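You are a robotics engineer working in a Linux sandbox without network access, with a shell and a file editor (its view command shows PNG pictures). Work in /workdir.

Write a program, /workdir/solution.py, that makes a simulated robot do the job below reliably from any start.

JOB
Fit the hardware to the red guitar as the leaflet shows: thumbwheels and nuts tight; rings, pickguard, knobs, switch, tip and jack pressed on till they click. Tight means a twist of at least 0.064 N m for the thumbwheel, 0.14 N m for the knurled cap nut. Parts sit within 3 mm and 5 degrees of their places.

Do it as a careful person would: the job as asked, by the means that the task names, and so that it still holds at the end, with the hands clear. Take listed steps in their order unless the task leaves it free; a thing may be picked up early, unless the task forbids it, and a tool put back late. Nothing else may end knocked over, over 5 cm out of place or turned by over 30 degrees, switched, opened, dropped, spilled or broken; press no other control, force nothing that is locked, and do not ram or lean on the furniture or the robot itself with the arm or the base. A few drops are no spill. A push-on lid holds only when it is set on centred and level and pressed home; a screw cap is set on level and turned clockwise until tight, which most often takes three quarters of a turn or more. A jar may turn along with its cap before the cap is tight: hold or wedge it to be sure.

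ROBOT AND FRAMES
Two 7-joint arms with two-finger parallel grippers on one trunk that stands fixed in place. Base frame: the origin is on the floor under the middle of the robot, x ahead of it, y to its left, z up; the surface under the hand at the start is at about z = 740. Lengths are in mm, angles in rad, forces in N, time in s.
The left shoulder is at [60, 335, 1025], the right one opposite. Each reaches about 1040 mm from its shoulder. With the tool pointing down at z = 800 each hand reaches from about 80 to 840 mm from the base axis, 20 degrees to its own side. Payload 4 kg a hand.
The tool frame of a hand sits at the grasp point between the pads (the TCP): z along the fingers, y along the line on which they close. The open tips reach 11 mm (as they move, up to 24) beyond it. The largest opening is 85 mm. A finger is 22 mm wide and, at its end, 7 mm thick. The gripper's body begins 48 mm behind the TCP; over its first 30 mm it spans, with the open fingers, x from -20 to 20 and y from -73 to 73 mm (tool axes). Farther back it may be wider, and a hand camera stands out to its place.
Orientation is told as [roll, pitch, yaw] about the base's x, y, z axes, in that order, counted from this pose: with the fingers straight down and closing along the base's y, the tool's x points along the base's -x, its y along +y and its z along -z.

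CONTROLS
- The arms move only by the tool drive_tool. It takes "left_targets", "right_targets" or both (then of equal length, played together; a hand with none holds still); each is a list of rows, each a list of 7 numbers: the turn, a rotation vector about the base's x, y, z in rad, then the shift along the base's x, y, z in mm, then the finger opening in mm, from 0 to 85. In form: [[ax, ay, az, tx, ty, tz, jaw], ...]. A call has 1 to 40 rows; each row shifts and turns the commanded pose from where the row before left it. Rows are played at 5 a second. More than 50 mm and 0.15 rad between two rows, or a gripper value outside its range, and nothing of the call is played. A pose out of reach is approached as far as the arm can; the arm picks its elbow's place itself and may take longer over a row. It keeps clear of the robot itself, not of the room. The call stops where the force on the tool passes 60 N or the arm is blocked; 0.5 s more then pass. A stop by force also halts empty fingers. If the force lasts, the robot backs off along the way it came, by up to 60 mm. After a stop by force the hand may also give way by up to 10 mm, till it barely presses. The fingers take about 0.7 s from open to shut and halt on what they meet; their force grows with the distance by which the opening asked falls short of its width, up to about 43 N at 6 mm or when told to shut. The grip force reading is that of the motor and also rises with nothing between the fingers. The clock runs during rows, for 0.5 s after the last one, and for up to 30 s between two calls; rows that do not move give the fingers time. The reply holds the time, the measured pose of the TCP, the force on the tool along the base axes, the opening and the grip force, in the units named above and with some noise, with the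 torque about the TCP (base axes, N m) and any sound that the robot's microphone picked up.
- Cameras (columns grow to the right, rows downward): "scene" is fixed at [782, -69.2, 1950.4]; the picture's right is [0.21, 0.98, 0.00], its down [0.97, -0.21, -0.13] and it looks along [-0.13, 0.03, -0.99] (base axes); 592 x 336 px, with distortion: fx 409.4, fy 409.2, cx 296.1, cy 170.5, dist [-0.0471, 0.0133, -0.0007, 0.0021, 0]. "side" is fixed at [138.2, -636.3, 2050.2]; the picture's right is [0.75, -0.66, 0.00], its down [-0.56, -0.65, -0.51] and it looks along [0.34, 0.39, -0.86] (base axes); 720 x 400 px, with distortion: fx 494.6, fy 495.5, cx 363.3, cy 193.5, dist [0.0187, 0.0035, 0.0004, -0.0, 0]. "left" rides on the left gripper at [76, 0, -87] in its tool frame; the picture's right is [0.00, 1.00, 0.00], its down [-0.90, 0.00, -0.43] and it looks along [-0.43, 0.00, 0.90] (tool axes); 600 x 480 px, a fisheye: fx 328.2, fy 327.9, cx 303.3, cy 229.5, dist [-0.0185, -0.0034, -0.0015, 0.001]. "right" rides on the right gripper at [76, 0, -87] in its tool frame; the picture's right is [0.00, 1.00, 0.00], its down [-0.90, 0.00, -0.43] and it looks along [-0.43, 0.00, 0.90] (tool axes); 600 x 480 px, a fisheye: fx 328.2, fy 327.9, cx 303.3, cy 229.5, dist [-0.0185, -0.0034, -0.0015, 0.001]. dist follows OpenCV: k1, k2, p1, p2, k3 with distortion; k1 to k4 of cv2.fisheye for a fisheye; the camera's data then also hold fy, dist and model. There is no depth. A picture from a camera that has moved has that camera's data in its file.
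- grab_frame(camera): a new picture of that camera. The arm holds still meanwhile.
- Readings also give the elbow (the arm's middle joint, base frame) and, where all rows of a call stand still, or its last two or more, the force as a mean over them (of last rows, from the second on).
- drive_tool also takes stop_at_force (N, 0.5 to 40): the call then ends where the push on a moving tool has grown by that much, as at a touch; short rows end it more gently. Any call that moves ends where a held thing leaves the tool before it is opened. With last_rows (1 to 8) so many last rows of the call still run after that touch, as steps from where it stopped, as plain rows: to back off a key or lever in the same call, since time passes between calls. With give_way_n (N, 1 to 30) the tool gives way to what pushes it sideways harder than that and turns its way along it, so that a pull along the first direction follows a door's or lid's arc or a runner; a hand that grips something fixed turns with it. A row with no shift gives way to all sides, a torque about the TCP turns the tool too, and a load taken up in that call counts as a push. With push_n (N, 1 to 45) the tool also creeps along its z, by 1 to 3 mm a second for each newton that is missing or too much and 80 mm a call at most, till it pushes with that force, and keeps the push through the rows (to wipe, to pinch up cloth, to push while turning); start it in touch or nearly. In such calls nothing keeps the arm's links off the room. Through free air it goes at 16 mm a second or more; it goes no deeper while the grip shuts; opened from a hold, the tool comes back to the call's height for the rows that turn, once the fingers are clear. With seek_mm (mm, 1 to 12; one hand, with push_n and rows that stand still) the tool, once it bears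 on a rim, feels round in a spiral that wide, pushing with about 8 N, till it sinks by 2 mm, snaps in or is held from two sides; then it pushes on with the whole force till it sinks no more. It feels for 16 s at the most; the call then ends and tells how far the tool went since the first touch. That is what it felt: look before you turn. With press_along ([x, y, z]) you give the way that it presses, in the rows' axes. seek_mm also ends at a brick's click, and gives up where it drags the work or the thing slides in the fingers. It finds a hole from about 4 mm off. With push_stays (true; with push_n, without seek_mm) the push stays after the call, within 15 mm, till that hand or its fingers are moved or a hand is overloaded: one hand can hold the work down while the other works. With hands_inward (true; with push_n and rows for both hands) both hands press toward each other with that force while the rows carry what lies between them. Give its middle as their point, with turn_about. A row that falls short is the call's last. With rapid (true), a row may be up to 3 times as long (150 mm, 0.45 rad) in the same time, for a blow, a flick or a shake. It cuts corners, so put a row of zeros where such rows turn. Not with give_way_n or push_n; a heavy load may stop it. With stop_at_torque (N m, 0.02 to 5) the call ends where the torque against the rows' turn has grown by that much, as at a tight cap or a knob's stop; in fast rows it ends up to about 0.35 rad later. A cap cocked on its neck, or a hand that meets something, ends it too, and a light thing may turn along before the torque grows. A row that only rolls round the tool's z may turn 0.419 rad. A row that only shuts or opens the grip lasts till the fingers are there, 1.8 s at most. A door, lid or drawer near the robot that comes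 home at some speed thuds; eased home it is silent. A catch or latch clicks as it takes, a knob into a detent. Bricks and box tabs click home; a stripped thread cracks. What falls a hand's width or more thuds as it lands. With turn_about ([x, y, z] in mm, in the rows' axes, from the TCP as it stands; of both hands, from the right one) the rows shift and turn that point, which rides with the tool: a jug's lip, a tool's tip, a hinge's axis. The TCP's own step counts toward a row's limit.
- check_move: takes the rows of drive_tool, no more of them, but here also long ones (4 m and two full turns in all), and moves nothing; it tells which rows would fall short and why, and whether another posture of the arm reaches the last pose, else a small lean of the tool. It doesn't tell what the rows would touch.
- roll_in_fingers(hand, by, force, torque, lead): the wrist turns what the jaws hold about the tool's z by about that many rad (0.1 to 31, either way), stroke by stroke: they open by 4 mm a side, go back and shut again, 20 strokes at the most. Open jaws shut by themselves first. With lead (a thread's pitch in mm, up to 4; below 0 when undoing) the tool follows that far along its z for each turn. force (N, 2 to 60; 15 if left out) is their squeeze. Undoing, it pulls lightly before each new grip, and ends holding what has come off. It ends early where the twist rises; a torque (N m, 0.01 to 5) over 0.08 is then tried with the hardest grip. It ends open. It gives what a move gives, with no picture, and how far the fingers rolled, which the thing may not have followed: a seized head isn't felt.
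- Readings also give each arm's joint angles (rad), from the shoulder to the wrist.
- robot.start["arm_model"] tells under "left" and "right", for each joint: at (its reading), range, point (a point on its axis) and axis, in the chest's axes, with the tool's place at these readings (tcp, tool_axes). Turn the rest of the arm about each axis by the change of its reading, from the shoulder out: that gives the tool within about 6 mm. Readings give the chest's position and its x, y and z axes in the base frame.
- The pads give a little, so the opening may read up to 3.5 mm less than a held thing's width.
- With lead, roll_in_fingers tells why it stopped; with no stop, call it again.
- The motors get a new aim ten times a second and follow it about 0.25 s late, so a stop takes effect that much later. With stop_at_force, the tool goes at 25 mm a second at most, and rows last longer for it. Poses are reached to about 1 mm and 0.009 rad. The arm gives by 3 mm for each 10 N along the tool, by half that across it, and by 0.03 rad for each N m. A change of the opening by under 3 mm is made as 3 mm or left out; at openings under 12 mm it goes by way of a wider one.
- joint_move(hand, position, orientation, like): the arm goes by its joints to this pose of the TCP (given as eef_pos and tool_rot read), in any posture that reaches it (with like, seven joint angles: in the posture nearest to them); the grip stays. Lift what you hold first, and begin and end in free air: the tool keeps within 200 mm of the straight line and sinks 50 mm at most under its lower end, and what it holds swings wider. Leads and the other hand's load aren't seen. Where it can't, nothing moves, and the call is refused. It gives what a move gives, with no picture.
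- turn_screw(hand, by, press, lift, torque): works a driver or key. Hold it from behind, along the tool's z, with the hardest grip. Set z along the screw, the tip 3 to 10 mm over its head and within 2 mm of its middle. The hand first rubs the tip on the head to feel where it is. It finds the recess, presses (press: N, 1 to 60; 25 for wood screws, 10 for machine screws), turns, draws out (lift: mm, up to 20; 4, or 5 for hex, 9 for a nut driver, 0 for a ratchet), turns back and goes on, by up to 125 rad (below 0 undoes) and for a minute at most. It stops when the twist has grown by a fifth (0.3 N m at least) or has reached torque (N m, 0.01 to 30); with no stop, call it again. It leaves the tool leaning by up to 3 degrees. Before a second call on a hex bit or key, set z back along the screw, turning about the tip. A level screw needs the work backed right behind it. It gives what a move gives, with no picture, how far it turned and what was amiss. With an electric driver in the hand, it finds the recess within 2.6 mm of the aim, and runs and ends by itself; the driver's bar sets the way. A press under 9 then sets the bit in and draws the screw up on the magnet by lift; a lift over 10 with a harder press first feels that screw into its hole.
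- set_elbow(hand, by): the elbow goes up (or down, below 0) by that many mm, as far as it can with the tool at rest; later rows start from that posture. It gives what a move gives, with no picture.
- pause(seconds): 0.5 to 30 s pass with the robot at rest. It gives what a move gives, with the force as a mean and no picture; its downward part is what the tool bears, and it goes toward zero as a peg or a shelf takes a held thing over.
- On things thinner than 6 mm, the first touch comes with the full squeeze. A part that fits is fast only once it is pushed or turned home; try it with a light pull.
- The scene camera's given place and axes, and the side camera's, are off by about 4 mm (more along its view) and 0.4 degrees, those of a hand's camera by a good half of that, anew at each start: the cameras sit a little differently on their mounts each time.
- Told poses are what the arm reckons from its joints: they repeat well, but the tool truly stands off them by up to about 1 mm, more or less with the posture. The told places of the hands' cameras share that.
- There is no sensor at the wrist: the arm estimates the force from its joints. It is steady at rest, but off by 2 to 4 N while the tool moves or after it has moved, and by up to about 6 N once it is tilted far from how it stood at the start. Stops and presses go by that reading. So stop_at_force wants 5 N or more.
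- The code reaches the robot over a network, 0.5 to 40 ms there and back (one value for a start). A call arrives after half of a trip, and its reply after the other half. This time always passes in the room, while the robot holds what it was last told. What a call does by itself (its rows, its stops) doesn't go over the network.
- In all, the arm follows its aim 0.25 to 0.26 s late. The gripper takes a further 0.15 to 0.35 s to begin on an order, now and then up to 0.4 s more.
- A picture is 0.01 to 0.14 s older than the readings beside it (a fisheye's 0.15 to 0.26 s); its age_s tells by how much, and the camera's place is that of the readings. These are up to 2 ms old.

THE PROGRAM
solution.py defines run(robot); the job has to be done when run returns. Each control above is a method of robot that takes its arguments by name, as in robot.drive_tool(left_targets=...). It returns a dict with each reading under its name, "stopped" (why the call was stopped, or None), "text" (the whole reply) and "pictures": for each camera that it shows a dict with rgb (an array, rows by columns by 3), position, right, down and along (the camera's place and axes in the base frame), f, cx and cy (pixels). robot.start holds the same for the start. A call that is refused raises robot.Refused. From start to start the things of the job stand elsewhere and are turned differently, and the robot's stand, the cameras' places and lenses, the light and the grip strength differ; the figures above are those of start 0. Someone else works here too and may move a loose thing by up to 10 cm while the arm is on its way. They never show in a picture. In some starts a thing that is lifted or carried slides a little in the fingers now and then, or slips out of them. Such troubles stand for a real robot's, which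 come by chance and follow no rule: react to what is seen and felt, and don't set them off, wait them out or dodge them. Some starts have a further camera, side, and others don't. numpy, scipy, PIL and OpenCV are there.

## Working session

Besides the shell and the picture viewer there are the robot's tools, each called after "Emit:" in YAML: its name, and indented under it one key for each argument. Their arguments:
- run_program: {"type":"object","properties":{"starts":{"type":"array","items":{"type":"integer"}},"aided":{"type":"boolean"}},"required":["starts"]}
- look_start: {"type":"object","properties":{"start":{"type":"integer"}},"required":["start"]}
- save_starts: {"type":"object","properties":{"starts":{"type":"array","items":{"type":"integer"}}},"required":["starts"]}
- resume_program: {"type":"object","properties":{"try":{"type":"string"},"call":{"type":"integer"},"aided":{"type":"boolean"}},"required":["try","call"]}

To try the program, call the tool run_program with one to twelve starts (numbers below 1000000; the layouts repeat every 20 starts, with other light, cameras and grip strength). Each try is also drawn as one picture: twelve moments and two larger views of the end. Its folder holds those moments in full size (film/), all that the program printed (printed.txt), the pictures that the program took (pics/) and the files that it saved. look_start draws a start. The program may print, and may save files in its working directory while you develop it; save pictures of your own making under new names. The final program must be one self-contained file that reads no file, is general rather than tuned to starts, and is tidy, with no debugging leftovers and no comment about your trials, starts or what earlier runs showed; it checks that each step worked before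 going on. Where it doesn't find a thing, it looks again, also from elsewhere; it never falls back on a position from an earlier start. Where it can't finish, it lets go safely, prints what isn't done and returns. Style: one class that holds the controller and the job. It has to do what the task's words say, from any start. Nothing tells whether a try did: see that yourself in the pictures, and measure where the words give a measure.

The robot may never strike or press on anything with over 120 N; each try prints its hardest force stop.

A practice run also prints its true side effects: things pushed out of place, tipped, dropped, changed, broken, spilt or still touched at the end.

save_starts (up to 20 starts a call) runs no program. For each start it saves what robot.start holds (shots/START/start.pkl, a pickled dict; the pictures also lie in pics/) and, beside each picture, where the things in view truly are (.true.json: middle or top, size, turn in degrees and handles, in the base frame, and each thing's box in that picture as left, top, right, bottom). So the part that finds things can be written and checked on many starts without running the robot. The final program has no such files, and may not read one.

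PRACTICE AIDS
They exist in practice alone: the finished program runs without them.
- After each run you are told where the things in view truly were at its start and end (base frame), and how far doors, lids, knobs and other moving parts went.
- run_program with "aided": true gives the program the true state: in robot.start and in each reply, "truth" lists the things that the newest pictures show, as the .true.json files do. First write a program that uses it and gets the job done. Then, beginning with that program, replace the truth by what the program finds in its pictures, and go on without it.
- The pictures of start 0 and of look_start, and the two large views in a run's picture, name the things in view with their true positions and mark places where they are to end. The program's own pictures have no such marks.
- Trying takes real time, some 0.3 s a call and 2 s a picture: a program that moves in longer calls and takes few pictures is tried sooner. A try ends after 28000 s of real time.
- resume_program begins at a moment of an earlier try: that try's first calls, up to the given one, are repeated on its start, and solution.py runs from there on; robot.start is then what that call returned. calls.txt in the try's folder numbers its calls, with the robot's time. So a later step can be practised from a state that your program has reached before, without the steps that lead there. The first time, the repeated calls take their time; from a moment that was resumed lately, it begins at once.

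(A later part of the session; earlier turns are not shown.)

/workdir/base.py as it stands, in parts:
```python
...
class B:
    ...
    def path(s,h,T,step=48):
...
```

Emit:
run_program:
  starts: [236,237,238,239,240,241,242,243,244,245,246,247]

```text
start 236: the program ran to its end; ended at 1757 s after 758 calls; force stops 0; side effects: none; picture: runs/046_start236/film.png
truly, at the start (base frame, mm): painted guitar middle [536.0, 92.0, 773.0], turned -91.0 degrees; covered pickup middle [670.0, 464.0, 763.0], turned -59.0 degrees; twin-coil pickup middle [370.0, 550.0, 755.0], turned -177.0 degrees; slim pickup middle [427.0, 398.0, 763.0], turned 104.0 degrees; control plate middle [641.0, 359.0, 764.0], turned 178.0 degrees; saddle bridge middle [414.0, -359.0, 751.0], turned 166.0 degrees; tailpiece bar middle [591.0, -171.0, 756.0], turned 65.0 degrees; pickup ring middle [701.0, 565.0, 750.0], turned -22.0 degrees; pickup ring middle [564.0, 436.0, 752.0], turned -88.0 degrees; control knob middle [539.0, -235.0, 756.0], turned -90.0 degrees; control knob middle [582.0, -386.0, 748.0], turned 123.0 degrees; control knob middle [691.0, -182.0, 756.0], turned 149.0 degrees; pickguard middle [517.0, 637.0, 746.0], turned 177.0 degrees; thumbwheel middle [414.0, -211.0, 752.0], turned -1.0 degrees; knurled cap nut middle [442.0, -277.0, 755.0], turned -92.0 degrees; thumbwheel middle [502.0, -324.0, 752.0], turned -64.0 degrees
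truly, at the end (base frame, mm): painted guitar middle [536.0, 91.0, 773.0], turned -91.0 degrees; covered pickup middle [538.0, 178.0, 781.0], turned -91.0 degrees; twin-coil pickup middle [536.0, 68.0, 781.0], turned -91.0 degrees; slim pickup middle [537.0, 122.0, 781.0], turned 89.0 degrees; control plate middle [423.0, 2.0, 787.0], turned -91.0 degrees; saddle bridge middle [535.0, 18.0, 799.0], turned 88.0 degrees; tailpiece bar middle [533.0, -28.0, 792.0], turned 89.0 degrees; pickup ring middle [536.0, 68.0, 788.0], turned -91.0 degrees; pickup ring middle [538.0, 178.0, 788.0], turned -91.0 degrees; control knob middle [423.0, 2.0, 801.0], turned -43.0 degrees; control knob middle [424.0, 52.0, 801.0], turned 169.0 degrees; control knob middle [422.0, -48.0, 801.0], turned 176.0 degrees; pickguard middle [453.0, 163.0, 790.0], turned -91.0 degrees; thumbwheel middle [572.0, 17.0, 788.0], turned 21.0 degrees; knurled cap nut middle [493.0, -27.0, 803.0], turned -92.0 degrees; thumbwheel middle [498.0, 19.0, 788.0], turned -43.0 degrees
1 of 19: the thumbwheel is fitted
2 of 19: the thumbwheel is fitted
3 of 19: the saddle bridge is fitted
4 of 19: the tailpiece bar is fitted
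5 of 19: the cap nut is fitted
6 of 19: the cap nut is fitted
7 of 19: the covered pickup is fitted
8 of 19: the slim pickup is fitted
9 of 19: the twin-coil pickup is fitted
10 of 19: the pickup ring is fitted
11 of 19: the pickup ring is fitted
12 of 19: the pickguard is fitted
13 of 19: the control plate is fitted
14 of 19: the control knob is fitted
15 of 19: the control knob is fitted
16 of 19: the control knob is fitted
17 of 19: the jack is fitted
18 of 19: the switch is fitted
19 of 19: the switch tip is fitted

start 237: the program ran to its end; ended at 1711 s after 731 calls; force stops 0; side effects: none; picture: runs/046_start237/film.png
truly, at the start (base frame, mm): painted guitar middle [491.0, 110.0, 773.0], turned -92.0 degrees; covered pickup middle [517.0, 570.0, 760.0], turned 92.0 degrees; twin-coil pickup middle [391.0, 448.0, 763.0], turned -90.0 degrees; slim pickup middle [317.0, 452.0, 755.0], turned -14.0 degrees; control plate middle [402.0, 581.0, 761.0], turned 63.0 degrees; saddle bridge middle [367.0, -381.0, 747.0], turned 40.0 degrees; tailpiece bar middle [624.0, -292.0, 756.0], turned 83.0 degrees; pickup ring middle [734.0, 380.0, 744.0], turned 47.0 degrees; pickup ring middle [504.0, 442.0, 752.0], turned -90.0 degrees; control knob middle [489.0, -235.0, 756.0], turned -90.0 degrees; control knob middle [585.0, -398.0, 748.0], turned 179.0 degrees; control knob middle [428.0, -279.0, 756.0], turned 105.0 degrees; pickguard middle [632.0, 571.0, 749.0], turned 156.0 degrees; thumbwheel middle [490.0, -414.0, 744.0], turned 38.0 degrees; knurled cap nut middle [454.0, -231.0, 755.0], turned 83.0 degrees; thumbwheel middle [377.0, -291.0, 752.0], turned -90.0 degrees
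truly, at the end (base frame, mm): painted guitar middle [491.0, 109.0, 773.0], turned -92.0 degrees; covered pickup middle [495.0, 195.0, 781.0], turned 88.0 degrees; twin-coil pickup middle [491.0, 86.0, 781.0], turned -92.0 degrees; slim pickup middle [492.0, 140.0, 781.0], turned -92.0 degrees; control plate middle [376.0, 21.0, 787.0], turned -92.0 degrees; saddle bridge middle [489.0, 36.0, 799.0], turned -92.0 degrees; tailpiece bar middle [487.0, -10.0, 792.0], turned 88.0 degrees; pickup ring middle [490.0, 86.0, 788.0], turned -92.0 degrees; pickup ring middle [494.0, 196.0, 788.0], turned -92.0 degrees; control knob middle [374.0, -29.0, 801.0], turned -85.0 degrees; control knob middle [376.0, 21.0, 801.0], turned -82.0 degrees; control knob middle [378.0, 71.0, 801.0], turned 140.0 degrees; pickguard middle [409.0, 182.0, 790.0], turned -92.0 degrees; thumbwheel middle [525.0, 34.0, 788.0], turned 97.0 degrees; knurled cap nut middle [527.0, -12.0, 803.0], turned 90.0 degrees; thumbwheel middle [451.0, 37.0, 788.0], turned -87.0 degrees
1 of 19: the thumbwheel is fitted
2 of 19: the thumbwheel is fitted
3 of 19: the saddle bridge is fitted
4 of 19: the tailpiece bar is fitted
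5 of 19: the cap nut is fitted
6 of 19: the cap nut is fitted
7 of 19: the covered pickup is fitted
8 of 19: the slim pickup is fitted
9 of 19: the twin-coil pickup is fitted
10 of 19: the pickup ring is fitted
11 of 19: the pickup ring is fitted
12 of 19: the pickguard is fitted
13 of 19: the control plate is fitted
14 of 19: the control knob is fitted
15 of 19: the control knob is fitted
16 of 19: the control knob is fitted
17 of 19: the jack is fitted
18 of 19: the switch is fitted
19 of 19: the switch tip is fitted

start 238: the program ran to its end; ended at 1894 s after 822 calls; force stops 0; side effects: none; picture: runs/046_start238/film.png
truly, at the start (base frame, mm): painted guitar middle [653.0, -2.0, 773.0], turned -97.0 degrees; covered pickup middle [504.0, 436.0, 763.0], turned 66.0 degrees; twin-coil pickup middle [541.0, 324.0, 763.0], turned -33.0 degrees; slim pickup middle [545.0, 531.0, 755.0], turned 169.0 degrees; control plate middle [711.0, 268.0, 764.0], turned 0.0 degrees; saddle bridge middle [508.0, -284.0, 755.0], turned -95.0 degrees; tailpiece bar middle [734.0, -275.0, 756.0], turned 99.0 degrees; pickup ring middle [744.0, 493.0, 749.0], turned 37.0 degrees; pickup ring middle [654.0, 342.0, 752.0], turned -90.0 degrees; control knob middle [639.0, -335.0, 756.0], turned -90.0 degrees; control knob middle [528.0, -462.0, 748.0], turned 175.0 degrees; control knob middle [879.0, -319.0, 748.0], turned -166.0 degrees; pickguard middle [905.0, 345.0, 746.0], turned 149.0 degrees; thumbwheel middle [634.0, -277.0, 752.0], turned -114.0 degrees; knurled cap nut middle [546.0, -370.0, 755.0], turned -78.0 degrees; thumbwheel middle [870.0, -274.0, 744.0], turned 141.0 degrees
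truly, at the end (base frame, mm): painted guitar middle [653.0, -2.0, 773.0], turned -97.0 degrees; covered pickup middle [664.0, 83.0, 781.0], turned 83.0 degrees; twin-coil pickup middle [650.0, -26.0, 781.0], turned -97.0 degrees; slim pickup middle [657.0, 29.0, 781.0], turned 83.0 degrees; control plate middle [532.0, -81.0, 787.0], turned -96.0 degrees; saddle bridge middle [645.0, -75.0, 799.0], turned -97.0 degrees; tailpiece bar middle [639.0, -120.0, 792.0], turned 83.0 degrees; pickup ring middle [650.0, -26.0, 788.0], turned 83.0 degrees; pickup ring middle [663.0, 84.0, 788.0], turned -97.0 degrees; control knob middle [532.0, -81.0, 801.0], turned -71.0 degrees; control knob middle [537.0, -31.0, 801.0], turned -133.0 degrees; control knob middle [527.0, -131.0, 801.0], turned -54.0 degrees; pickguard middle [577.0, 77.0, 790.0], turned -97.0 degrees; thumbwheel middle [681.0, -80.0, 788.0], turned -123.0 degrees; knurled cap nut middle [680.0, -126.0, 803.0], turned -97.0 degrees; thumbwheel middle [608.0, -71.0, 788.0], turned -115.0 degrees
1 of 19: the thumbwheel is fitted
2 of 19: the thumbwheel is fitted
3 of 19: the saddle bridge is fitted
4 of 19: the tailpiece bar is fitted
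5 of 19: the cap nut is fitted
6 of 19: the cap nut is fitted
7 of 19: the covered pickup is fitted
8 of 19: the slim pickup is fitted
9 of 19: the twin-coil pickup is fitted
10 of 19: the pickup ring is fitted
11 of 19: the pickup ring is fitted
12 of 19: the pickguard is fitted
13 of 19: the control plate is fitted
14 of 19: the control knob is fitted
15 of 19: the control knob is fitted
16 of 19: the control knob is fitted
17 of 19: the jack is fitted
18 of 19: the switch is fitted
19 of 19: the switch tip is fitted

start 239: the program ran to its end; ended at 1739 s after 716 calls; force stops 0; side effects: none; picture: runs/046_start239/film.png
truly, at the start (base frame, mm): painted guitar middle [446.0, 104.0, 773.0], turned -90.0 degrees; covered pickup middle [333.0, 612.0, 755.0], turned -65.0 degrees; twin-coil pickup middle [283.0, 440.0, 760.0], turned 1.0 degrees; slim pickup middle [373.0, 528.0, 763.0], turned 174.0 degrees; control plate middle [719.0, 448.0, 757.0], turned 98.0 degrees; saddle bridge middle [329.0, -160.0, 755.0], turned -117.0 degrees; tailpiece bar middle [511.0, -175.0, 756.0], turned -90.0 degrees; pickup ring middle [440.0, 633.0, 744.0], turned -61.0 degrees; pickup ring middle [454.0, 442.0, 752.0], turned -90.0 degrees; control knob middle [439.0, -235.0, 756.0], turned -90.0 degrees; control knob middle [427.0, -176.0, 756.0], turned -66.0 degrees; control knob middle [365.0, -383.0, 748.0], turned -142.0 degrees; pickguard middle [499.0, 511.0, 754.0], turned 179.0 degrees; thumbwheel middle [411.0, -397.0, 744.0], turned 22.0 degrees; knurled cap nut middle [327.0, -229.0, 755.0], turned 175.0 degrees; thumbwheel middle [449.0, -322.0, 752.0], turned -108.0 degrees
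truly, at the end (base frame, mm): painted guitar middle [446.0, 103.0, 773.0], turned -90.0 degrees; covered pickup middle [447.0, 190.0, 781.0], turned -90.0 degrees; twin-coil pickup middle [447.0, 79.0, 781.0], turned -91.0 degrees; slim pickup middle [446.0, 134.0, 781.0], turned -90.0 degrees; control plate middle [335.0, 12.0, 787.0], turned -90.0 degrees; saddle bridge middle [446.0, 29.0, 799.0], turned 90.0 degrees; tailpiece bar middle [445.0, -17.0, 792.0], turned -90.0 degrees; pickup ring middle [447.0, 190.0, 788.0], turned -90.0 degrees; pickup ring middle [446.0, 80.0, 788.0], turned -90.0 degrees; control knob middle [335.0, 12.0, 801.0], turned -38.0 degrees; control knob middle [334.0, -38.0, 801.0], turned -61.0 degrees; control knob middle [335.0, 62.0, 801.0], turned -97.0 degrees; pickguard middle [362.0, 174.0, 790.0], turned -91.0 degrees; thumbwheel middle [483.0, 29.0, 788.0], turned 30.0 degrees; knurled cap nut middle [404.0, -16.0, 803.0], turned 157.0 degrees; thumbwheel middle [409.0, 30.0, 788.0], turned -87.0 degrees
1 of 19: the thumbwheel is fitted
2 of 19: the thumbwheel is fitted
3 of 19: the saddle bridge is fitted
4 of 19: the tailpiece bar is fitted
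5 of 19: the cap nut is fitted
6 of 19: the cap nut is fitted
7 of 19: the covered pickup is fitted
8 of 19: the slim pickup is fitted
The twin-coil pickup: it slipped out of the fingers
9 of 19: the twin-coil pickup is fitted
10 of 19: the pickup ring is fitted
11 of 19: the pickup ring is fitted
The pickguard: it is no longer where it was seen
The pickguard: it slipped out of the fingers
12 of 19: the pickguard is fitted
13 of 19: the control plate is fitted
14 of 19: the control knob is fitted
15 of 19: the control knob is fitted
16 of 19: the control knob is fitted
17 of 19: the jack is fitted
18 of 19: the switch is fitted
19 of 19: the switch tip is fitted

start 240: the program ran to its end; ended at 1922 s after 843 calls; force stops 0; side effects: none; picture: runs/046_start240/film.png
truly, at the start (base frame, mm): painted guitar middle [676.0, -52.0, 773.0], turned -89.0 degrees; covered pickup middle [501.0, 391.0, 763.0], turned 115.0 degrees; twin-coil pickup middle [653.0, 370.0, 763.0], turned -128.0 degrees; slim pickup middle [534.0, 260.0, 763.0], turned -54.0 degrees; control plate middle [711.0, 218.0, 764.0], turned 0.0 degrees; saddle bridge middle [556.0, -325.0, 755.0], turned -90.0 degrees; tailpiece bar middle [876.0, -352.0, 748.0], turned -148.0 degrees; pickup ring middle [692.0, 498.0, 744.0], turned -87.0 degrees; pickup ring middle [654.0, 292.0, 752.0], turned -90.0 degrees; control knob middle [639.0, -385.0, 756.0], turned -90.0 degrees; control knob middle [743.0, -406.0, 756.0], turned -174.0 degrees; control knob middle [522.0, -551.0, 748.0], turned 158.0 degrees; pickguard middle [813.0, 311.0, 752.0], turned -166.0 degrees; thumbwheel middle [558.0, -366.0, 752.0], turned 158.0 degrees; knurled cap nut middle [803.0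, -448.0, 755.0], turned -134.0 degrees; thumbwheel middle [580.0, -430.0, 752.0], turned -153.0 degrees
truly, at the end (base frame, mm): painted guitar middle [676.0, -53.0, 773.0], turned -89.0 degrees; covered pickup middle [675.0, 34.0, 781.0], turned 91.0 degrees; twin-coil pickup middle [677.0, -76.0, 781.0], turned -88.0 degrees; slim pickup middle [676.0, -21.0, 781.0], turned -89.0 degrees; control plate middle [567.0, -147.0, 787.0], turned -88.0 degrees; saddle bridge middle [678.0, -125.0, 799.0], turned -89.0 degrees; tailpiece bar middle [679.0, -172.0, 792.0], turned -88.0 degrees; pickup ring middle [676.0, -76.0, 788.0], turned -88.0 degrees; pickup ring middle [674.0, 34.0, 788.0], turned -89.0 degrees; control knob middle [569.0, -197.0, 801.0], turned -81.0 degrees; control knob middle [567.0, -147.0, 801.0], turned -146.0 degrees; control knob middle [566.0, -97.0, 801.0], turned -148.0 degrees; pickguard middle [589.0, 15.0, 790.0], turned -88.0 degrees; thumbwheel middle [641.0, -127.0, 788.0], turned 158.0 degrees; knurled cap nut middle [720.0, -171.0, 803.0], turned -51.0 degrees; thumbwheel middle [715.0, -125.0, 788.0], turned -133.0 degrees
1 of 19: the thumbwheel is fitted
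2 of 19: the thumbwheel is fitted
The saddle bridge: it slipped out of the fingers
The saddle bridge: it is no longer where it was seen
3 of 19: the saddle bridge is fitted
4 of 19: the tailpiece bar is fitted
5 of 19: the cap nut is fitted
6 of 19: the cap nut is fitted
7 of 19: the covered pickup is fitted
8 of 19: the slim pickup is fitted
The twin-coil pickup: it has slid in the fingers
9 of 19: the twin-coil pickup is fitted
10 of 19: the pickup ring is fitted
11 of 19: the pickup ring is fitted
12 of 19: the pickguard is fitted
13 of 19: the control plate is fitted
14 of 19: the control knob is fitted
15 of 19: the control knob is fitted
16 of 19: the control knob is fitted
17 of 19: the jack is fitted
18 of 19: the switch is fitted
19 of 19: the switch tip is fitted

start 241: the program ran to its end; ended at 1815 s after 771 calls; force stops 0; side effects: none; picture: runs/046_start241/film.png
truly, at the start (base frame, mm): painted guitar middle [465.0, -98.0, 773.0], turned -88.0 degrees; covered pickup middle [302.0, 419.0, 755.0], turned -27.0 degrees; twin-coil pickup middle [288.0, 241.0, 762.0], turned -75.0 degrees; slim pickup middle [266.0, 155.0, 755.0], turned 11.0 degrees; control plate middle [511.0, 168.0, 764.0], turned 0.0 degrees; saddle bridge middle [419.0, -366.0, 755.0], turned -102.0 degrees; tailpiece bar middle [333.0, -466.0, 756.0], turned -76.0 degrees; pickup ring middle [481.0, 333.0, 752.0], turned -52.0 degrees; pickup ring middle [454.0, 242.0, 752.0], turned -90.0 degrees; control knob middle [439.0, -435.0, 756.0], turned -90.0 degrees; control knob middle [633.0, -410.0, 748.0], turned -154.0 degrees; control knob middle [635.0, -469.0, 748.0], turned 144.0 degrees; pickguard middle [612.0, 367.0, 749.0], turned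 -105.0 degrees; thumbwheel middle [346.0, -417.0, 752.0], turned -132.0 degrees; knurled cap nut middle [341.0, -594.0, 747.0], turned 60.0 degrees; thumbwheel middle [473.0, -602.0, 744.0], turned 104.0 degrees
truly, at the end (base frame, mm): painted guitar middle [466.0, -102.0, 773.0], turned -88.0 degrees; covered pickup middle [462.0, -16.0, 781.0], turned -88.0 degrees; twin-coil pickup middle [467.0, -126.0, 781.0], turned -87.0 degrees; slim pickup middle [464.0, -71.0, 781.0], turned -88.0 degrees; control plate middle [359.0, -199.0, 787.0], turned -87.0 degrees; saddle bridge middle [469.0, -175.0, 799.0], turned -88.0 degrees; tailpiece bar middle [472.0, -222.0, 792.0], turned -88.0 degrees; pickup ring middle [467.0, -125.0, 788.0], turned -87.0 degrees; pickup ring middle [462.0, -15.0, 788.0], turned -88.0 degrees; control knob middle [361.0, -249.0, 801.0], turned -95.0 degrees; control knob middle [359.0, -199.0, 801.0], turned -138.0 degrees; control knob middle [357.0, -149.0, 801.0], turned -110.0 degrees; pickguard middle [378.0, -35.0, 790.0], turned -88.0 degrees; thumbwheel middle [506.0, -174.0, 788.0], turned -120.0 degrees; knurled cap nut middle [430.0, -223.0, 803.0], turned 80.0 degrees; thumbwheel middle [432.0, -177.0, 788.0], turned -173.0 degrees
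1 of 19: the thumbwheel is fitted
2 of 19: the thumbwheel is fitted
3 of 19: the saddle bridge is fitted
4 of 19: the tailpiece bar is fitted
5 of 19: the cap nut is fitted
6 of 19: the cap nut is fitted
7 of 19: the covered pickup is fitted
The slim pickup: it does not go onto its seat
8 of 19: the slim pickup is fitted
9 of 19: the twin-coil pickup is fitted
10 of 19: the pickup ring is fitted
11 of 19: the pickup ring is fitted
The pickguard: the arm stopped in row 2 (left hand): the held thing left the tool; the commanded pose is now the measured one
12 of 19: the pickguard is fitted
13 of 19: the control plate is fitted
14 of 19: the control knob is fitted
15 of 19: the control knob is fitted
16 of 19: the control knob is fitted
17 of 19: the jack is fitted
18 of 19: the switch is fitted
19 of 19: the switch tip is fitted

start 242: the program ran to its end; ended at 1788 s after 764 calls; force stops 0; side effects: none; picture: runs/046_start242/film.png
truly, at the start (base frame, mm): painted guitar middle [594.0, 41.0, 773.0], turned -87.0 degrees; covered pickup middle [459.0, 530.0, 760.0], turned 160.0 degrees; twin-coil pickup middle [466.0, 406.0, 763.0], turned -144.0 degrees; slim pickup middle [662.0, 308.0, 763.0], turned 152.0 degrees; control plate middle [865.0, 399.0, 757.0], turned -105.0 degrees; saddle bridge middle [470.0, -357.0, 755.0], turned -88.0 degrees; tailpiece bar middle [828.0, -273.0, 748.0], turned 106.0 degrees; pickup ring middle [576.0, 507.0, 752.0], turned -15.0 degrees; pickup ring middle [604.0, 392.0, 752.0], turned -90.0 degrees; control knob middle [589.0, -285.0, 756.0], turned -90.0 degrees; control knob middle [543.0, -275.0, 756.0], turned 104.0 degrees; control knob middle [686.0, -414.0, 748.0], turned 177.0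 degrees; pickguard middle [713.0, 435.0, 754.0], turned -90.0 degrees; thumbwheel middle [659.0, -283.0, 752.0], turned 122.0 degrees; knurled cap nut middle [514.0, -422.0, 747.0], turned -49.0 degrees; thumbwheel middle [539.0, -313.0, 752.0], turned -9.0 degrees
truly, at the end (base frame, mm): painted guitar middle [590.0, 41.0, 773.0], turned -89.0 degrees; covered pickup middle [588.0, 127.0, 781.0], turned 91.0 degrees; twin-coil pickup middle [591.0, 17.0, 781.0], turned -89.0 degrees; slim pickup middle [589.0, 72.0, 781.0], turned 92.0 degrees; control plate middle [481.0, -53.0, 787.0], turned -89.0 degrees; saddle bridge middle [591.0, -32.0, 799.0], turned -89.0 degrees; tailpiece bar middle [592.0, -78.0, 792.0], turned 91.0 degrees; pickup ring middle [588.0, 127.0, 788.0], turned -89.0 degrees; pickup ring middle [590.0, 17.0, 788.0], turned -89.0 degrees; control knob middle [482.0, -103.0, 801.0], turned -79.0 degrees; control knob middle [481.0, -53.0, 801.0], turned 119.0 degrees; control knob middle [479.0, -3.0, 801.0], turned -149.0 degrees; pickguard middle [503.0, 109.0, 790.0], turned -89.0 degrees; thumbwheel middle [554.0, -34.0, 788.0], turned 131.0 degrees; knurled cap nut middle [633.0, -78.0, 803.0], turned -10.0 degrees; thumbwheel middle [628.0, -32.0, 788.0], turned 31.0 degrees
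1 of 19: the thumbwheel is fitted
2 of 19: the thumbwheel is fitted
3 of 19: the saddle bridge is fitted
4 of 19: the tailpiece bar is fitted
5 of 19: the cap nut is fitted
6 of 19: the cap nut is fitted
7 of 19: the covered pickup is fitted
8 of 19: the slim pickup is fitted
9 of 19: the twin-coil pickup is fitted
10 of 19: the pickup ring is fitted
11 of 19: the pickup ring is fitted
12 of 19: the pickguard is fitted
13 of 19: the control plate is fitted
14 of 19: the control knob is fitted
15 of 19: the control knob is fitted
16 of 19: the control knob is fitted
17 of 19: the jack is fitted
18 of 19: the switch is fitted
19 of 19: the switch tip is fitted

start 243: the program ran to its end; ended at 2652 s after 1160 calls; force stops 0; side effects: none; picture: runs/046_start243/film.png
truly, at the start (base frame, mm): painted guitar middle [635.0, 39.0, 773.0], turned -87.0 degrees; covered pickup middle [742.0, 525.0, 759.0], turned -81.0 degrees; twin-coil pickup middle [551.0, 410.0, 763.0], turned -11.0 degrees; slim pickup middle [507.0, 552.0, 755.0], turned 54.0 degrees; control plate middle [650.0, 312.0, 764.0], turned -178.0 degrees; saddle bridge middle [651.0, -423.0, 747.0], turned 89.0 degrees; tailpiece bar middle [711.0, -225.0, 756.0], turned -90.0 degrees; pickup ring middle [609.0, 534.0, 749.0], turned 143.0 degrees; pickup ring middle [637.0, 384.0, 752.0], turned -87.0 degrees; control knob middle [639.0, -285.0, 756.0], turned -90.0 degrees; control knob middle [553.0, -344.0, 756.0], turned -88.0 degrees; control knob middle [524.0, -302.0, 756.0], turned 178.0 degrees; pickguard middle [807.0, 384.0, 750.0], turned -169.0 degrees; thumbwheel middle [557.0, -438.0, 744.0], turned 20.0 degrees; knurled cap nut middle [771.0, -317.0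, 755.0], turned 38.0 degrees; thumbwheel middle [512.0, -264.0, 752.0], turned -25.0 degrees
truly, at the end (base frame, mm): painted guitar middle [635.0, 39.0, 773.0], turned -87.0 degrees; covered pickup middle [630.0, 125.0, 781.0], turned -87.0 degrees; twin-coil pickup middle [636.0, 15.0, 781.0], turned 94.0 degrees; slim pickup middle [633.0, 70.0, 781.0], turned 93.0 degrees; control plate middle [529.0, -60.0, 787.0], turned -87.0 degrees; saddle bridge middle [639.0, -34.0, 799.0], turned 93.0 degrees; tailpiece bar middle [642.0, -81.0, 792.0], turned -86.0 degrees; pickup ring middle [636.0, 15.0, 788.0], turned 94.0 degrees; pickup ring middle [630.0, 125.0, 788.0], turned -87.0 degrees; control knob middle [529.0, -60.0, 801.0], turned -77.0 degrees; control knob middle [526.0, -10.0, 801.0], turned -75.0 degrees; control knob middle [532.0, -110.0, 801.0], turned -157.0 degrees; pickguard middle [546.0, 104.0, 790.0], turned -87.0 degrees; thumbwheel middle [676.0, -32.0, 788.0], turned 64.0 degrees; knurled cap nut middle [683.0, -78.0, 803.0], turned 22.0 degrees; thumbwheel middle [602.0, -37.0, 788.0], turned -55.0 degrees
1 of 19: the thumbwheel is fitted
2 of 19: the thumbwheel is fitted
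3 of 19: the saddle bridge is fitted
4 of 19: the tailpiece bar is fitted
5 of 19: the cap nut is fitted
6 of 19: the cap nut is fitted
7 of 19: the covered pickup is fitted
8 of 19: the slim pickup is fitted
9 of 19: the twin-coil pickup is fitted
10 of 19: the pickup ring is fitted
11 of 19: the pickup ring is fitted
The pickguard: the arm stopped in row 4 (left hand): the held thing left the tool; the commanded pose is now the measured one
The pickguard: the fingers did not close on it
The pickguard: it slipped out of the fingers
The pickguard: the hands can't get at it
The pickguard: the hands can't get at it
The pickguard: the hands can't get at it
The pickguard: the hands can't get at it
12 of 19: the pickguard is fitted
13 of 19: the control plate is fitted
14 of 19: the control knob is fitted
15 of 19: the control knob is fitted
16 of 19: the control knob is fitted
17 of 19: the jack is fitted
18 of 19: the switch is fitted
19 of 19: the switch tip is fitted

start 244: the program ran to its end; ended at 1864 s after 798 calls; force stops 0; side effects: none; picture: runs/046_start244/film.png
truly, at the start (base frame, mm): painted guitar middle [625.0, -2.0, 773.0], turned -90.0 degrees; covered pickup middle [459.0, 478.0, 759.0], turned -84.0 degrees; twin-coil pickup middle [563.0, 487.0, 759.0], turned 167.0 degrees; slim pickup middle [440.0, 366.0, 763.0], turned -35.0 degrees; control plate middle [640.0, 262.0, 764.0], turned -1.0 degrees; saddle bridge middle [535.0, -278.0, 755.0], turned 127.0 degrees; tailpiece bar middle [488.0, -444.0, 748.0], turned 84.0 degrees; pickup ring middle [871.0, 365.0, 744.0], turned -41.0 degrees; pickup ring middle [585.0, 338.0, 752.0], turned -91.0 degrees; control knob middle [589.0, -335.0, 756.0], turned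 -90.0 degrees; control knob middle [784.0, -357.0, 748.0], turned -167.0 degrees; control knob middle [534.0, -520.0, 748.0], turned -160.0 degrees; pickguard middle [670.0, 452.0, 752.0], turned -108.0 degrees; thumbwheel middle [477.0, -335.0, 752.0], turned -90.0 degrees; knurled cap nut middle [608.0, -450.0, 747.0], turned -81.0 degrees; thumbwheel middle [586.0, -375.0, 752.0], turned 67.0 degrees
truly, at the end (base frame, mm): painted guitar middle [626.0, -2.0, 773.0], turned -90.0 degrees; covered pickup middle [626.0, 84.0, 781.0], turned -90.0 degrees; twin-coil pickup middle [626.0, -25.0, 781.0], turned 90.0 degrees; slim pickup middle [626.0, 29.0, 781.0], turned 90.0 degrees; control plate middle [514.0, -92.0, 787.0], turned -91.0 degrees; saddle bridge middle [626.0, -75.0, 799.0], turned 90.0 degrees; tailpiece bar middle [625.0, -122.0, 792.0], turned 90.0 degrees; pickup ring middle [626.0, -26.0, 788.0], turned -90.0 degrees; pickup ring middle [626.0, 84.0, 788.0], turned -90.0 degrees; control knob middle [514.0, -142.0, 801.0], turned -67.0 degrees; control knob middle [515.0, -42.0, 801.0], turned -66.0 degrees; control knob middle [514.0, -92.0, 801.0], turned -125.0 degrees; pickguard middle [541.0, 68.0, 790.0], turned -90.0 degrees; thumbwheel middle [588.0, -76.0, 788.0], turned -88.0 degrees; knurled cap nut middle [666.0, -122.0, 803.0], turned -144.0 degrees; thumbwheel middle [662.0, -76.0, 788.0], turned 51.0 degrees
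1 of 19: the thumbwheel is fitted
2 of 19: the thumbwheel is fitted
3 of 19: the saddle bridge is fitted
4 of 19: the tailpiece bar is fitted
5 of 19: the cap nut is fitted
6 of 19: the cap nut is fitted
7 of 19: the covered pickup is fitted
8 of 19: the slim pickup is fitted
9 of 19: the twin-coil pickup is fitted
10 of 19: the pickup ring is fitted
11 of 19: the pickup ring is fitted
12 of 19: the pickguard is fitted
13 of 19: the control plate is fitted
14 of 19: the control knob is fitted
15 of 19: the control knob is fitted
16 of 19: the control knob is fitted
17 of 19: the jack is fitted
18 of 19: the switch is fitted
19 of 19: the switch tip is fitted

start 245: the program ran to its end; ended at 1858 s after 813 calls; force stops 0; side effects: none; picture: runs/046_start245/film.png
truly, at the start (base frame, mm): painted guitar middle [585.0, 46.0, 773.0], turned -89.0 degrees; covered pickup middle [640.0, 307.0, 763.0], turned -120.0 degrees; twin-coil pickup middle [537.0, 308.0, 763.0], turned -114.0 degrees; slim pickup middle [506.0, 458.0, 763.0], turned -92.0 degrees; control plate middle [629.0, 589.0, 757.0], turned -176.0 degrees; saddle bridge middle [534.0, -225.0, 755.0], turned -94.0 degrees; tailpiece bar middle [675.0, -246.0, 756.0], turned 34.0 degrees; pickup ring middle [844.0, 404.0, 744.0], turned -59.0 degrees; pickup ring middle [604.0, 392.0, 752.0], turned -90.0 degrees; control knob middle [589.0, -285.0, 756.0], turned -90.0 degrees; control knob middle [663.0, -444.0, 748.0], turned 167.0 degrees; control knob middle [507.0, -415.0, 748.0], turned -103.0 degrees; pickguard middle [713.0, 435.0, 754.0], turned -90.0 degrees; thumbwheel middle [743.0, -224.0, 752.0], turned 158.0 degrees; knurled cap nut middle [640.0,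 -348.0, 755.0], turned -98.0 degrees; thumbwheel middle [467.0, -409.0, 744.0], turned 76.0 degrees
truly, at the end (base frame, mm): painted guitar middle [584.0, 46.0, 773.0], turned -90.0 degrees; covered pickup middle [584.0, 133.0, 781.0], turned -90.0 degrees; twin-coil pickup middle [584.0, 23.0, 781.0], turned -90.0 degrees; slim pickup middle [583.0, 78.0, 781.0], turned -90.0 degrees; control plate middle [473.0, -45.0, 787.0], turned -90.0 degrees; saddle bridge middle [584.0, -27.0, 799.0], turned -91.0 degrees; tailpiece bar middle [582.0, -72.0, 792.0], turned 90.0 degrees; pickup ring middle [583.0, 23.0, 788.0], turned -90.0 degrees; pickup ring middle [584.0, 133.0, 788.0], turned -90.0 degrees; control knob middle [473.0, -95.0, 801.0], turned -48.0 degrees; control knob middle [473.0, 5.0, 801.0], turned -146.0 degrees; control knob middle [473.0, -45.0, 801.0], turned -68.0 degrees; pickguard middle [499.0, 117.0, 790.0], turned -90.0 degrees; thumbwheel middle [546.0, -27.0, 788.0], turned -146.0 degrees; knurled cap nut middle [542.0, -73.0, 803.0], turned -96.0 degrees; thumbwheel middle [620.0, -27.0, 788.0], turned 136.0 degrees
1 of 19: the thumbwheel is fitted
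The thumbwheel: the fingers did not close on it
2 of 19: the thumbwheel is fitted
3 of 19: the saddle bridge is fitted
4 of 19: the tailpiece bar is fitted
5 of 19: the cap nut is fitted
6 of 19: the cap nut is fitted
7 of 19: the covered pickup is fitted
8 of 19: the slim pickup is fitted
9 of 19: the twin-coil pickup is fitted
10 of 19: the pickup ring is fitted
11 of 19: the pickup ring is fitted
12 of 19: the pickguard is fitted
13 of 19: the control plate is fitted
14 of 19: the control knob is fitted
15 of 19: the control knob is fitted
16 of 19: the control knob is fitted
17 of 19: the jack is fitted
18 of 19: the switch is fitted
The switch tip: it has slid in the fingers
19 of 19: the switch tip is fitted

start 246: the program ran to its end; ended at 1885 s after 822 calls; force stops 0; side effects: none; picture: runs/046_start246/film.png
truly, at the start (base frame, mm): painted guitar middle [623.0, -47.0, 773.0], turned -89.0 degrees; covered pickup middle [671.0, 487.0, 755.0], turned -149.0 degrees; twin-coil pickup middle [487.0, 486.0, 755.0], turned -172.0 degrees; slim pickup middle [493.0, 293.0, 763.0], turned 172.0 degrees; control plate middle [710.0, 225.0, 764.0], turned -179.0 degrees; saddle bridge middle [475.0, -478.0, 754.0], turned 1.0 degrees; tailpiece bar middle [661.0, -325.0, 756.0], turned -90.0 degrees; pickup ring middle [851.0, 245.0, 744.0], turned 21.0 degrees; pickup ring middle [606.0, 287.0, 752.0], turned -88.0 degrees; control knob middle [589.0, -385.0, 756.0], turned -90.0 degrees; control knob middle [522.0, -403.0, 756.0], turned -155.0 degrees; control knob middle [542.0, -588.0, 748.0], turned 148.0 degrees; pickguard middle [714.0, 333.0, 754.0], turned -88.0 degrees; thumbwheel middle [687.0, -381.0, 752.0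], turned 75.0 degrees; knurled cap nut middle [748.0, -374.0, 755.0], turned -115.0 degrees; thumbwheel middle [552.0, -360.0, 752.0], turned 9.0 degrees
truly, at the end (base frame, mm): painted guitar middle [624.0, -49.0, 773.0], turned -88.0 degrees; covered pickup middle [622.0, 37.0, 781.0], turned -88.0 degrees; twin-coil pickup middle [625.0, -73.0, 781.0], turned -88.0 degrees; slim pickup middle [623.0, -18.0, 781.0], turned -88.0 degrees; control plate middle [516.0, -145.0, 787.0], turned -88.0 degrees; saddle bridge middle [626.0, -123.0, 799.0], turned -88.0 degrees; tailpiece bar middle [628.0, -168.0, 792.0], turned -88.0 degrees; pickup ring middle [625.0, -73.0, 788.0], turned 92.0 degrees; pickup ring middle [621.0, 37.0, 788.0], turned -88.0 degrees; control knob middle [516.0, -145.0, 801.0], turned -41.0 degrees; control knob middle [517.0, -194.0, 801.0], turned -140.0 degrees; control knob middle [514.0, -95.0, 801.0], turned -149.0 degrees; pickguard middle [537.0, 18.0, 790.0], turned -88.0 degrees; thumbwheel middle [663.0, -121.0, 788.0], turned 119.0 degrees; knurled cap nut middle [668.0, -167.0, 803.0], turned -71.0 degrees; thumbwheel middle [589.0, -124.0, 788.0], turned 30.0 degrees
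1 of 19: the thumbwheel is fitted
2 of 19: the thumbwheel is fitted
The saddle bridge: it slipped out of the fingers
The saddle bridge: it slipped out of the fingers
3 of 19: the saddle bridge is fitted
4 of 19: the tailpiece bar is fitted
5 of 19: the cap nut is fitted
6 of 19: the cap nut is fitted
7 of 19: the covered pickup is fitted
8 of 19: the slim pickup is fitted
The twin-coil pickup: it has slid in the fingers
9 of 19: the twin-coil pickup is fitted
10 of 19: the pickup ring is fitted
11 of 19: the pickup ring is fitted
12 of 19: the pickguard is fitted
13 of 19: the control plate is fitted
14 of 19: the control knob is fitted
15 of 19: the control knob is fitted
16 of 19: the control knob is fitted
The jack: it slipped out of the fingers
17 of 19: the jack is fitted
18 of 19: the switch is fitted
19 of 19: the switch tip is fitted

start 247: the program ran to its end; ended at 1973 s after 851 calls; force stops 0; side effects: none; picture: runs/046_start247/film.png
truly, at the start (base frame, mm): painted guitar middle [644.0, 96.0, 773.0], turned -89.0 degrees; covered pickup middle [498.0, 568.0, 760.0], turned -122.0 degrees; twin-coil pickup middle [543.0, 470.0, 763.0], turned -9.0 degrees; slim pickup middle [533.0, 380.0, 763.0], turned -69.0 degrees; control plate middle [685.0, 365.0, 764.0], turned -166.0 degrees; saddle bridge middle [809.0, -218.0, 754.0], turned 87.0 degrees; tailpiece bar middle [773.0, -163.0, 756.0], turned -64.0 degrees; pickup ring middle [630.0, 639.0, 744.0], turned 15.0 degrees; pickup ring middle [661.0, 436.0, 752.0], turned -86.0 degrees; control knob middle [639.0, -235.0, 756.0], turned -90.0 degrees; control knob middle [832.0, -262.0, 748.0], turned -98.0 degrees; control knob middle [636.0, -323.0, 756.0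], turned 153.0 degrees; pickguard middle [870.0, 427.0, 746.0], turned 121.0 degrees; thumbwheel middle [538.0, -245.0, 752.0], turned 65.0 degrees; knurled cap nut middle [559.0, -339.0, 750.0], turned -3.0 degrees; thumbwheel middle [660.0, -390.0, 744.0], turned 13.0 degrees
truly, at the end (base frame, mm): painted guitar middle [644.0, 96.0, 773.0], turned -89.0 degrees; covered pickup middle [643.0, 182.0, 781.0], turned -89.0 degrees; twin-coil pickup middle [644.0, 73.0, 781.0], turned 91.0 degrees; slim pickup middle [643.0, 127.0, 781.0], turned -90.0 degrees; control plate middle [534.0, 3.0, 787.0], turned -89.0 degrees; saddle bridge middle [644.0, 22.0, 799.0], turned 91.0 degrees; tailpiece bar middle [646.0, -23.0, 792.0], turned -89.0 degrees; pickup ring middle [642.0, 182.0, 788.0], turned 90.0 degrees; pickup ring middle [644.0, 73.0, 788.0], turned -89.0 degrees; control knob middle [534.0, 3.0, 801.0], turned -79.0 degrees; control knob middle [534.0, 53.0, 801.0], turned -76.0 degrees; control knob middle [535.0, -47.0, 801.0], turned -163.0 degrees; pickguard middle [558.0, 165.0, 790.0], turned -89.0 degrees; thumbwheel middle [608.0, 22.0, 788.0], turned 169.0 degrees; knurled cap nut middle [604.0, -24.0, 803.0], turned -148.0 degrees; thumbwheel middle [682.0, 23.0, 788.0], turned -8.0 degrees
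1 of 19: the thumbwheel is fitted
2 of 19: the thumbwheel is fitted
3 of 19: the saddle bridge is fitted
4 of 19: the tailpiece bar is fitted
5 of 19: the cap nut is fitted
6 of 19: the cap nut is fitted
7 of 19: the covered pickup is fitted
8 of 19: the slim pickup is fitted
9 of 19: the twin-coil pickup is fitted
10 of 19: the pickup ring is fitted
11 of 19: the pickup ring is fitted
12 of 19: the pickguard is fitted
13 of 19: the control plate is fitted
14 of 19: the control knob is fitted
15 of 19: the control knob is fitted
16 of 19: the control knob is fitted
17 of 19: the jack is fitted
18 of 19: the switch is fitted
The switch tip: it has slid in the fingers
19 of 19: the switch tip is fitted
```

```bash
cd /workdir; ls runs/046_start236/film | head -20; cat > m8.py <<'E'
import sys,glob,cv2,numpy as np,os
run=sys.argv[1]; ims=[]
for d in sorted(glob.glob('runs/%s_start*'%run)):
    F=sorted((f for f in glob.glob(d+'/pics/*.png')),key=lambda f:int(os.path.basename(f).split('_')[0]))
    im=cv2.imread(F[-1]); im=cv2.resize(im,(450,360)); cv2.putText(im,d[-3:],(5,25),0,.8,(255,255,0),2); ims.append(im)
while len(ims)%4: ims.append(ims[0]*0)
cv2.imwrite('v/a.png',np.vstack([np.hstack(ims[i:i+4]) for i in range(0,len(ims),4)]))
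E
python m8.py 046
```

```text
00_0s.png
01_27s.png
02_80s.png
03_106s.png
04_211s.png
05_355s.png
06_441s.png
07_707s.png
08_948s.png
09_1171s.png
10_1607s.png
11_1757s.png
```

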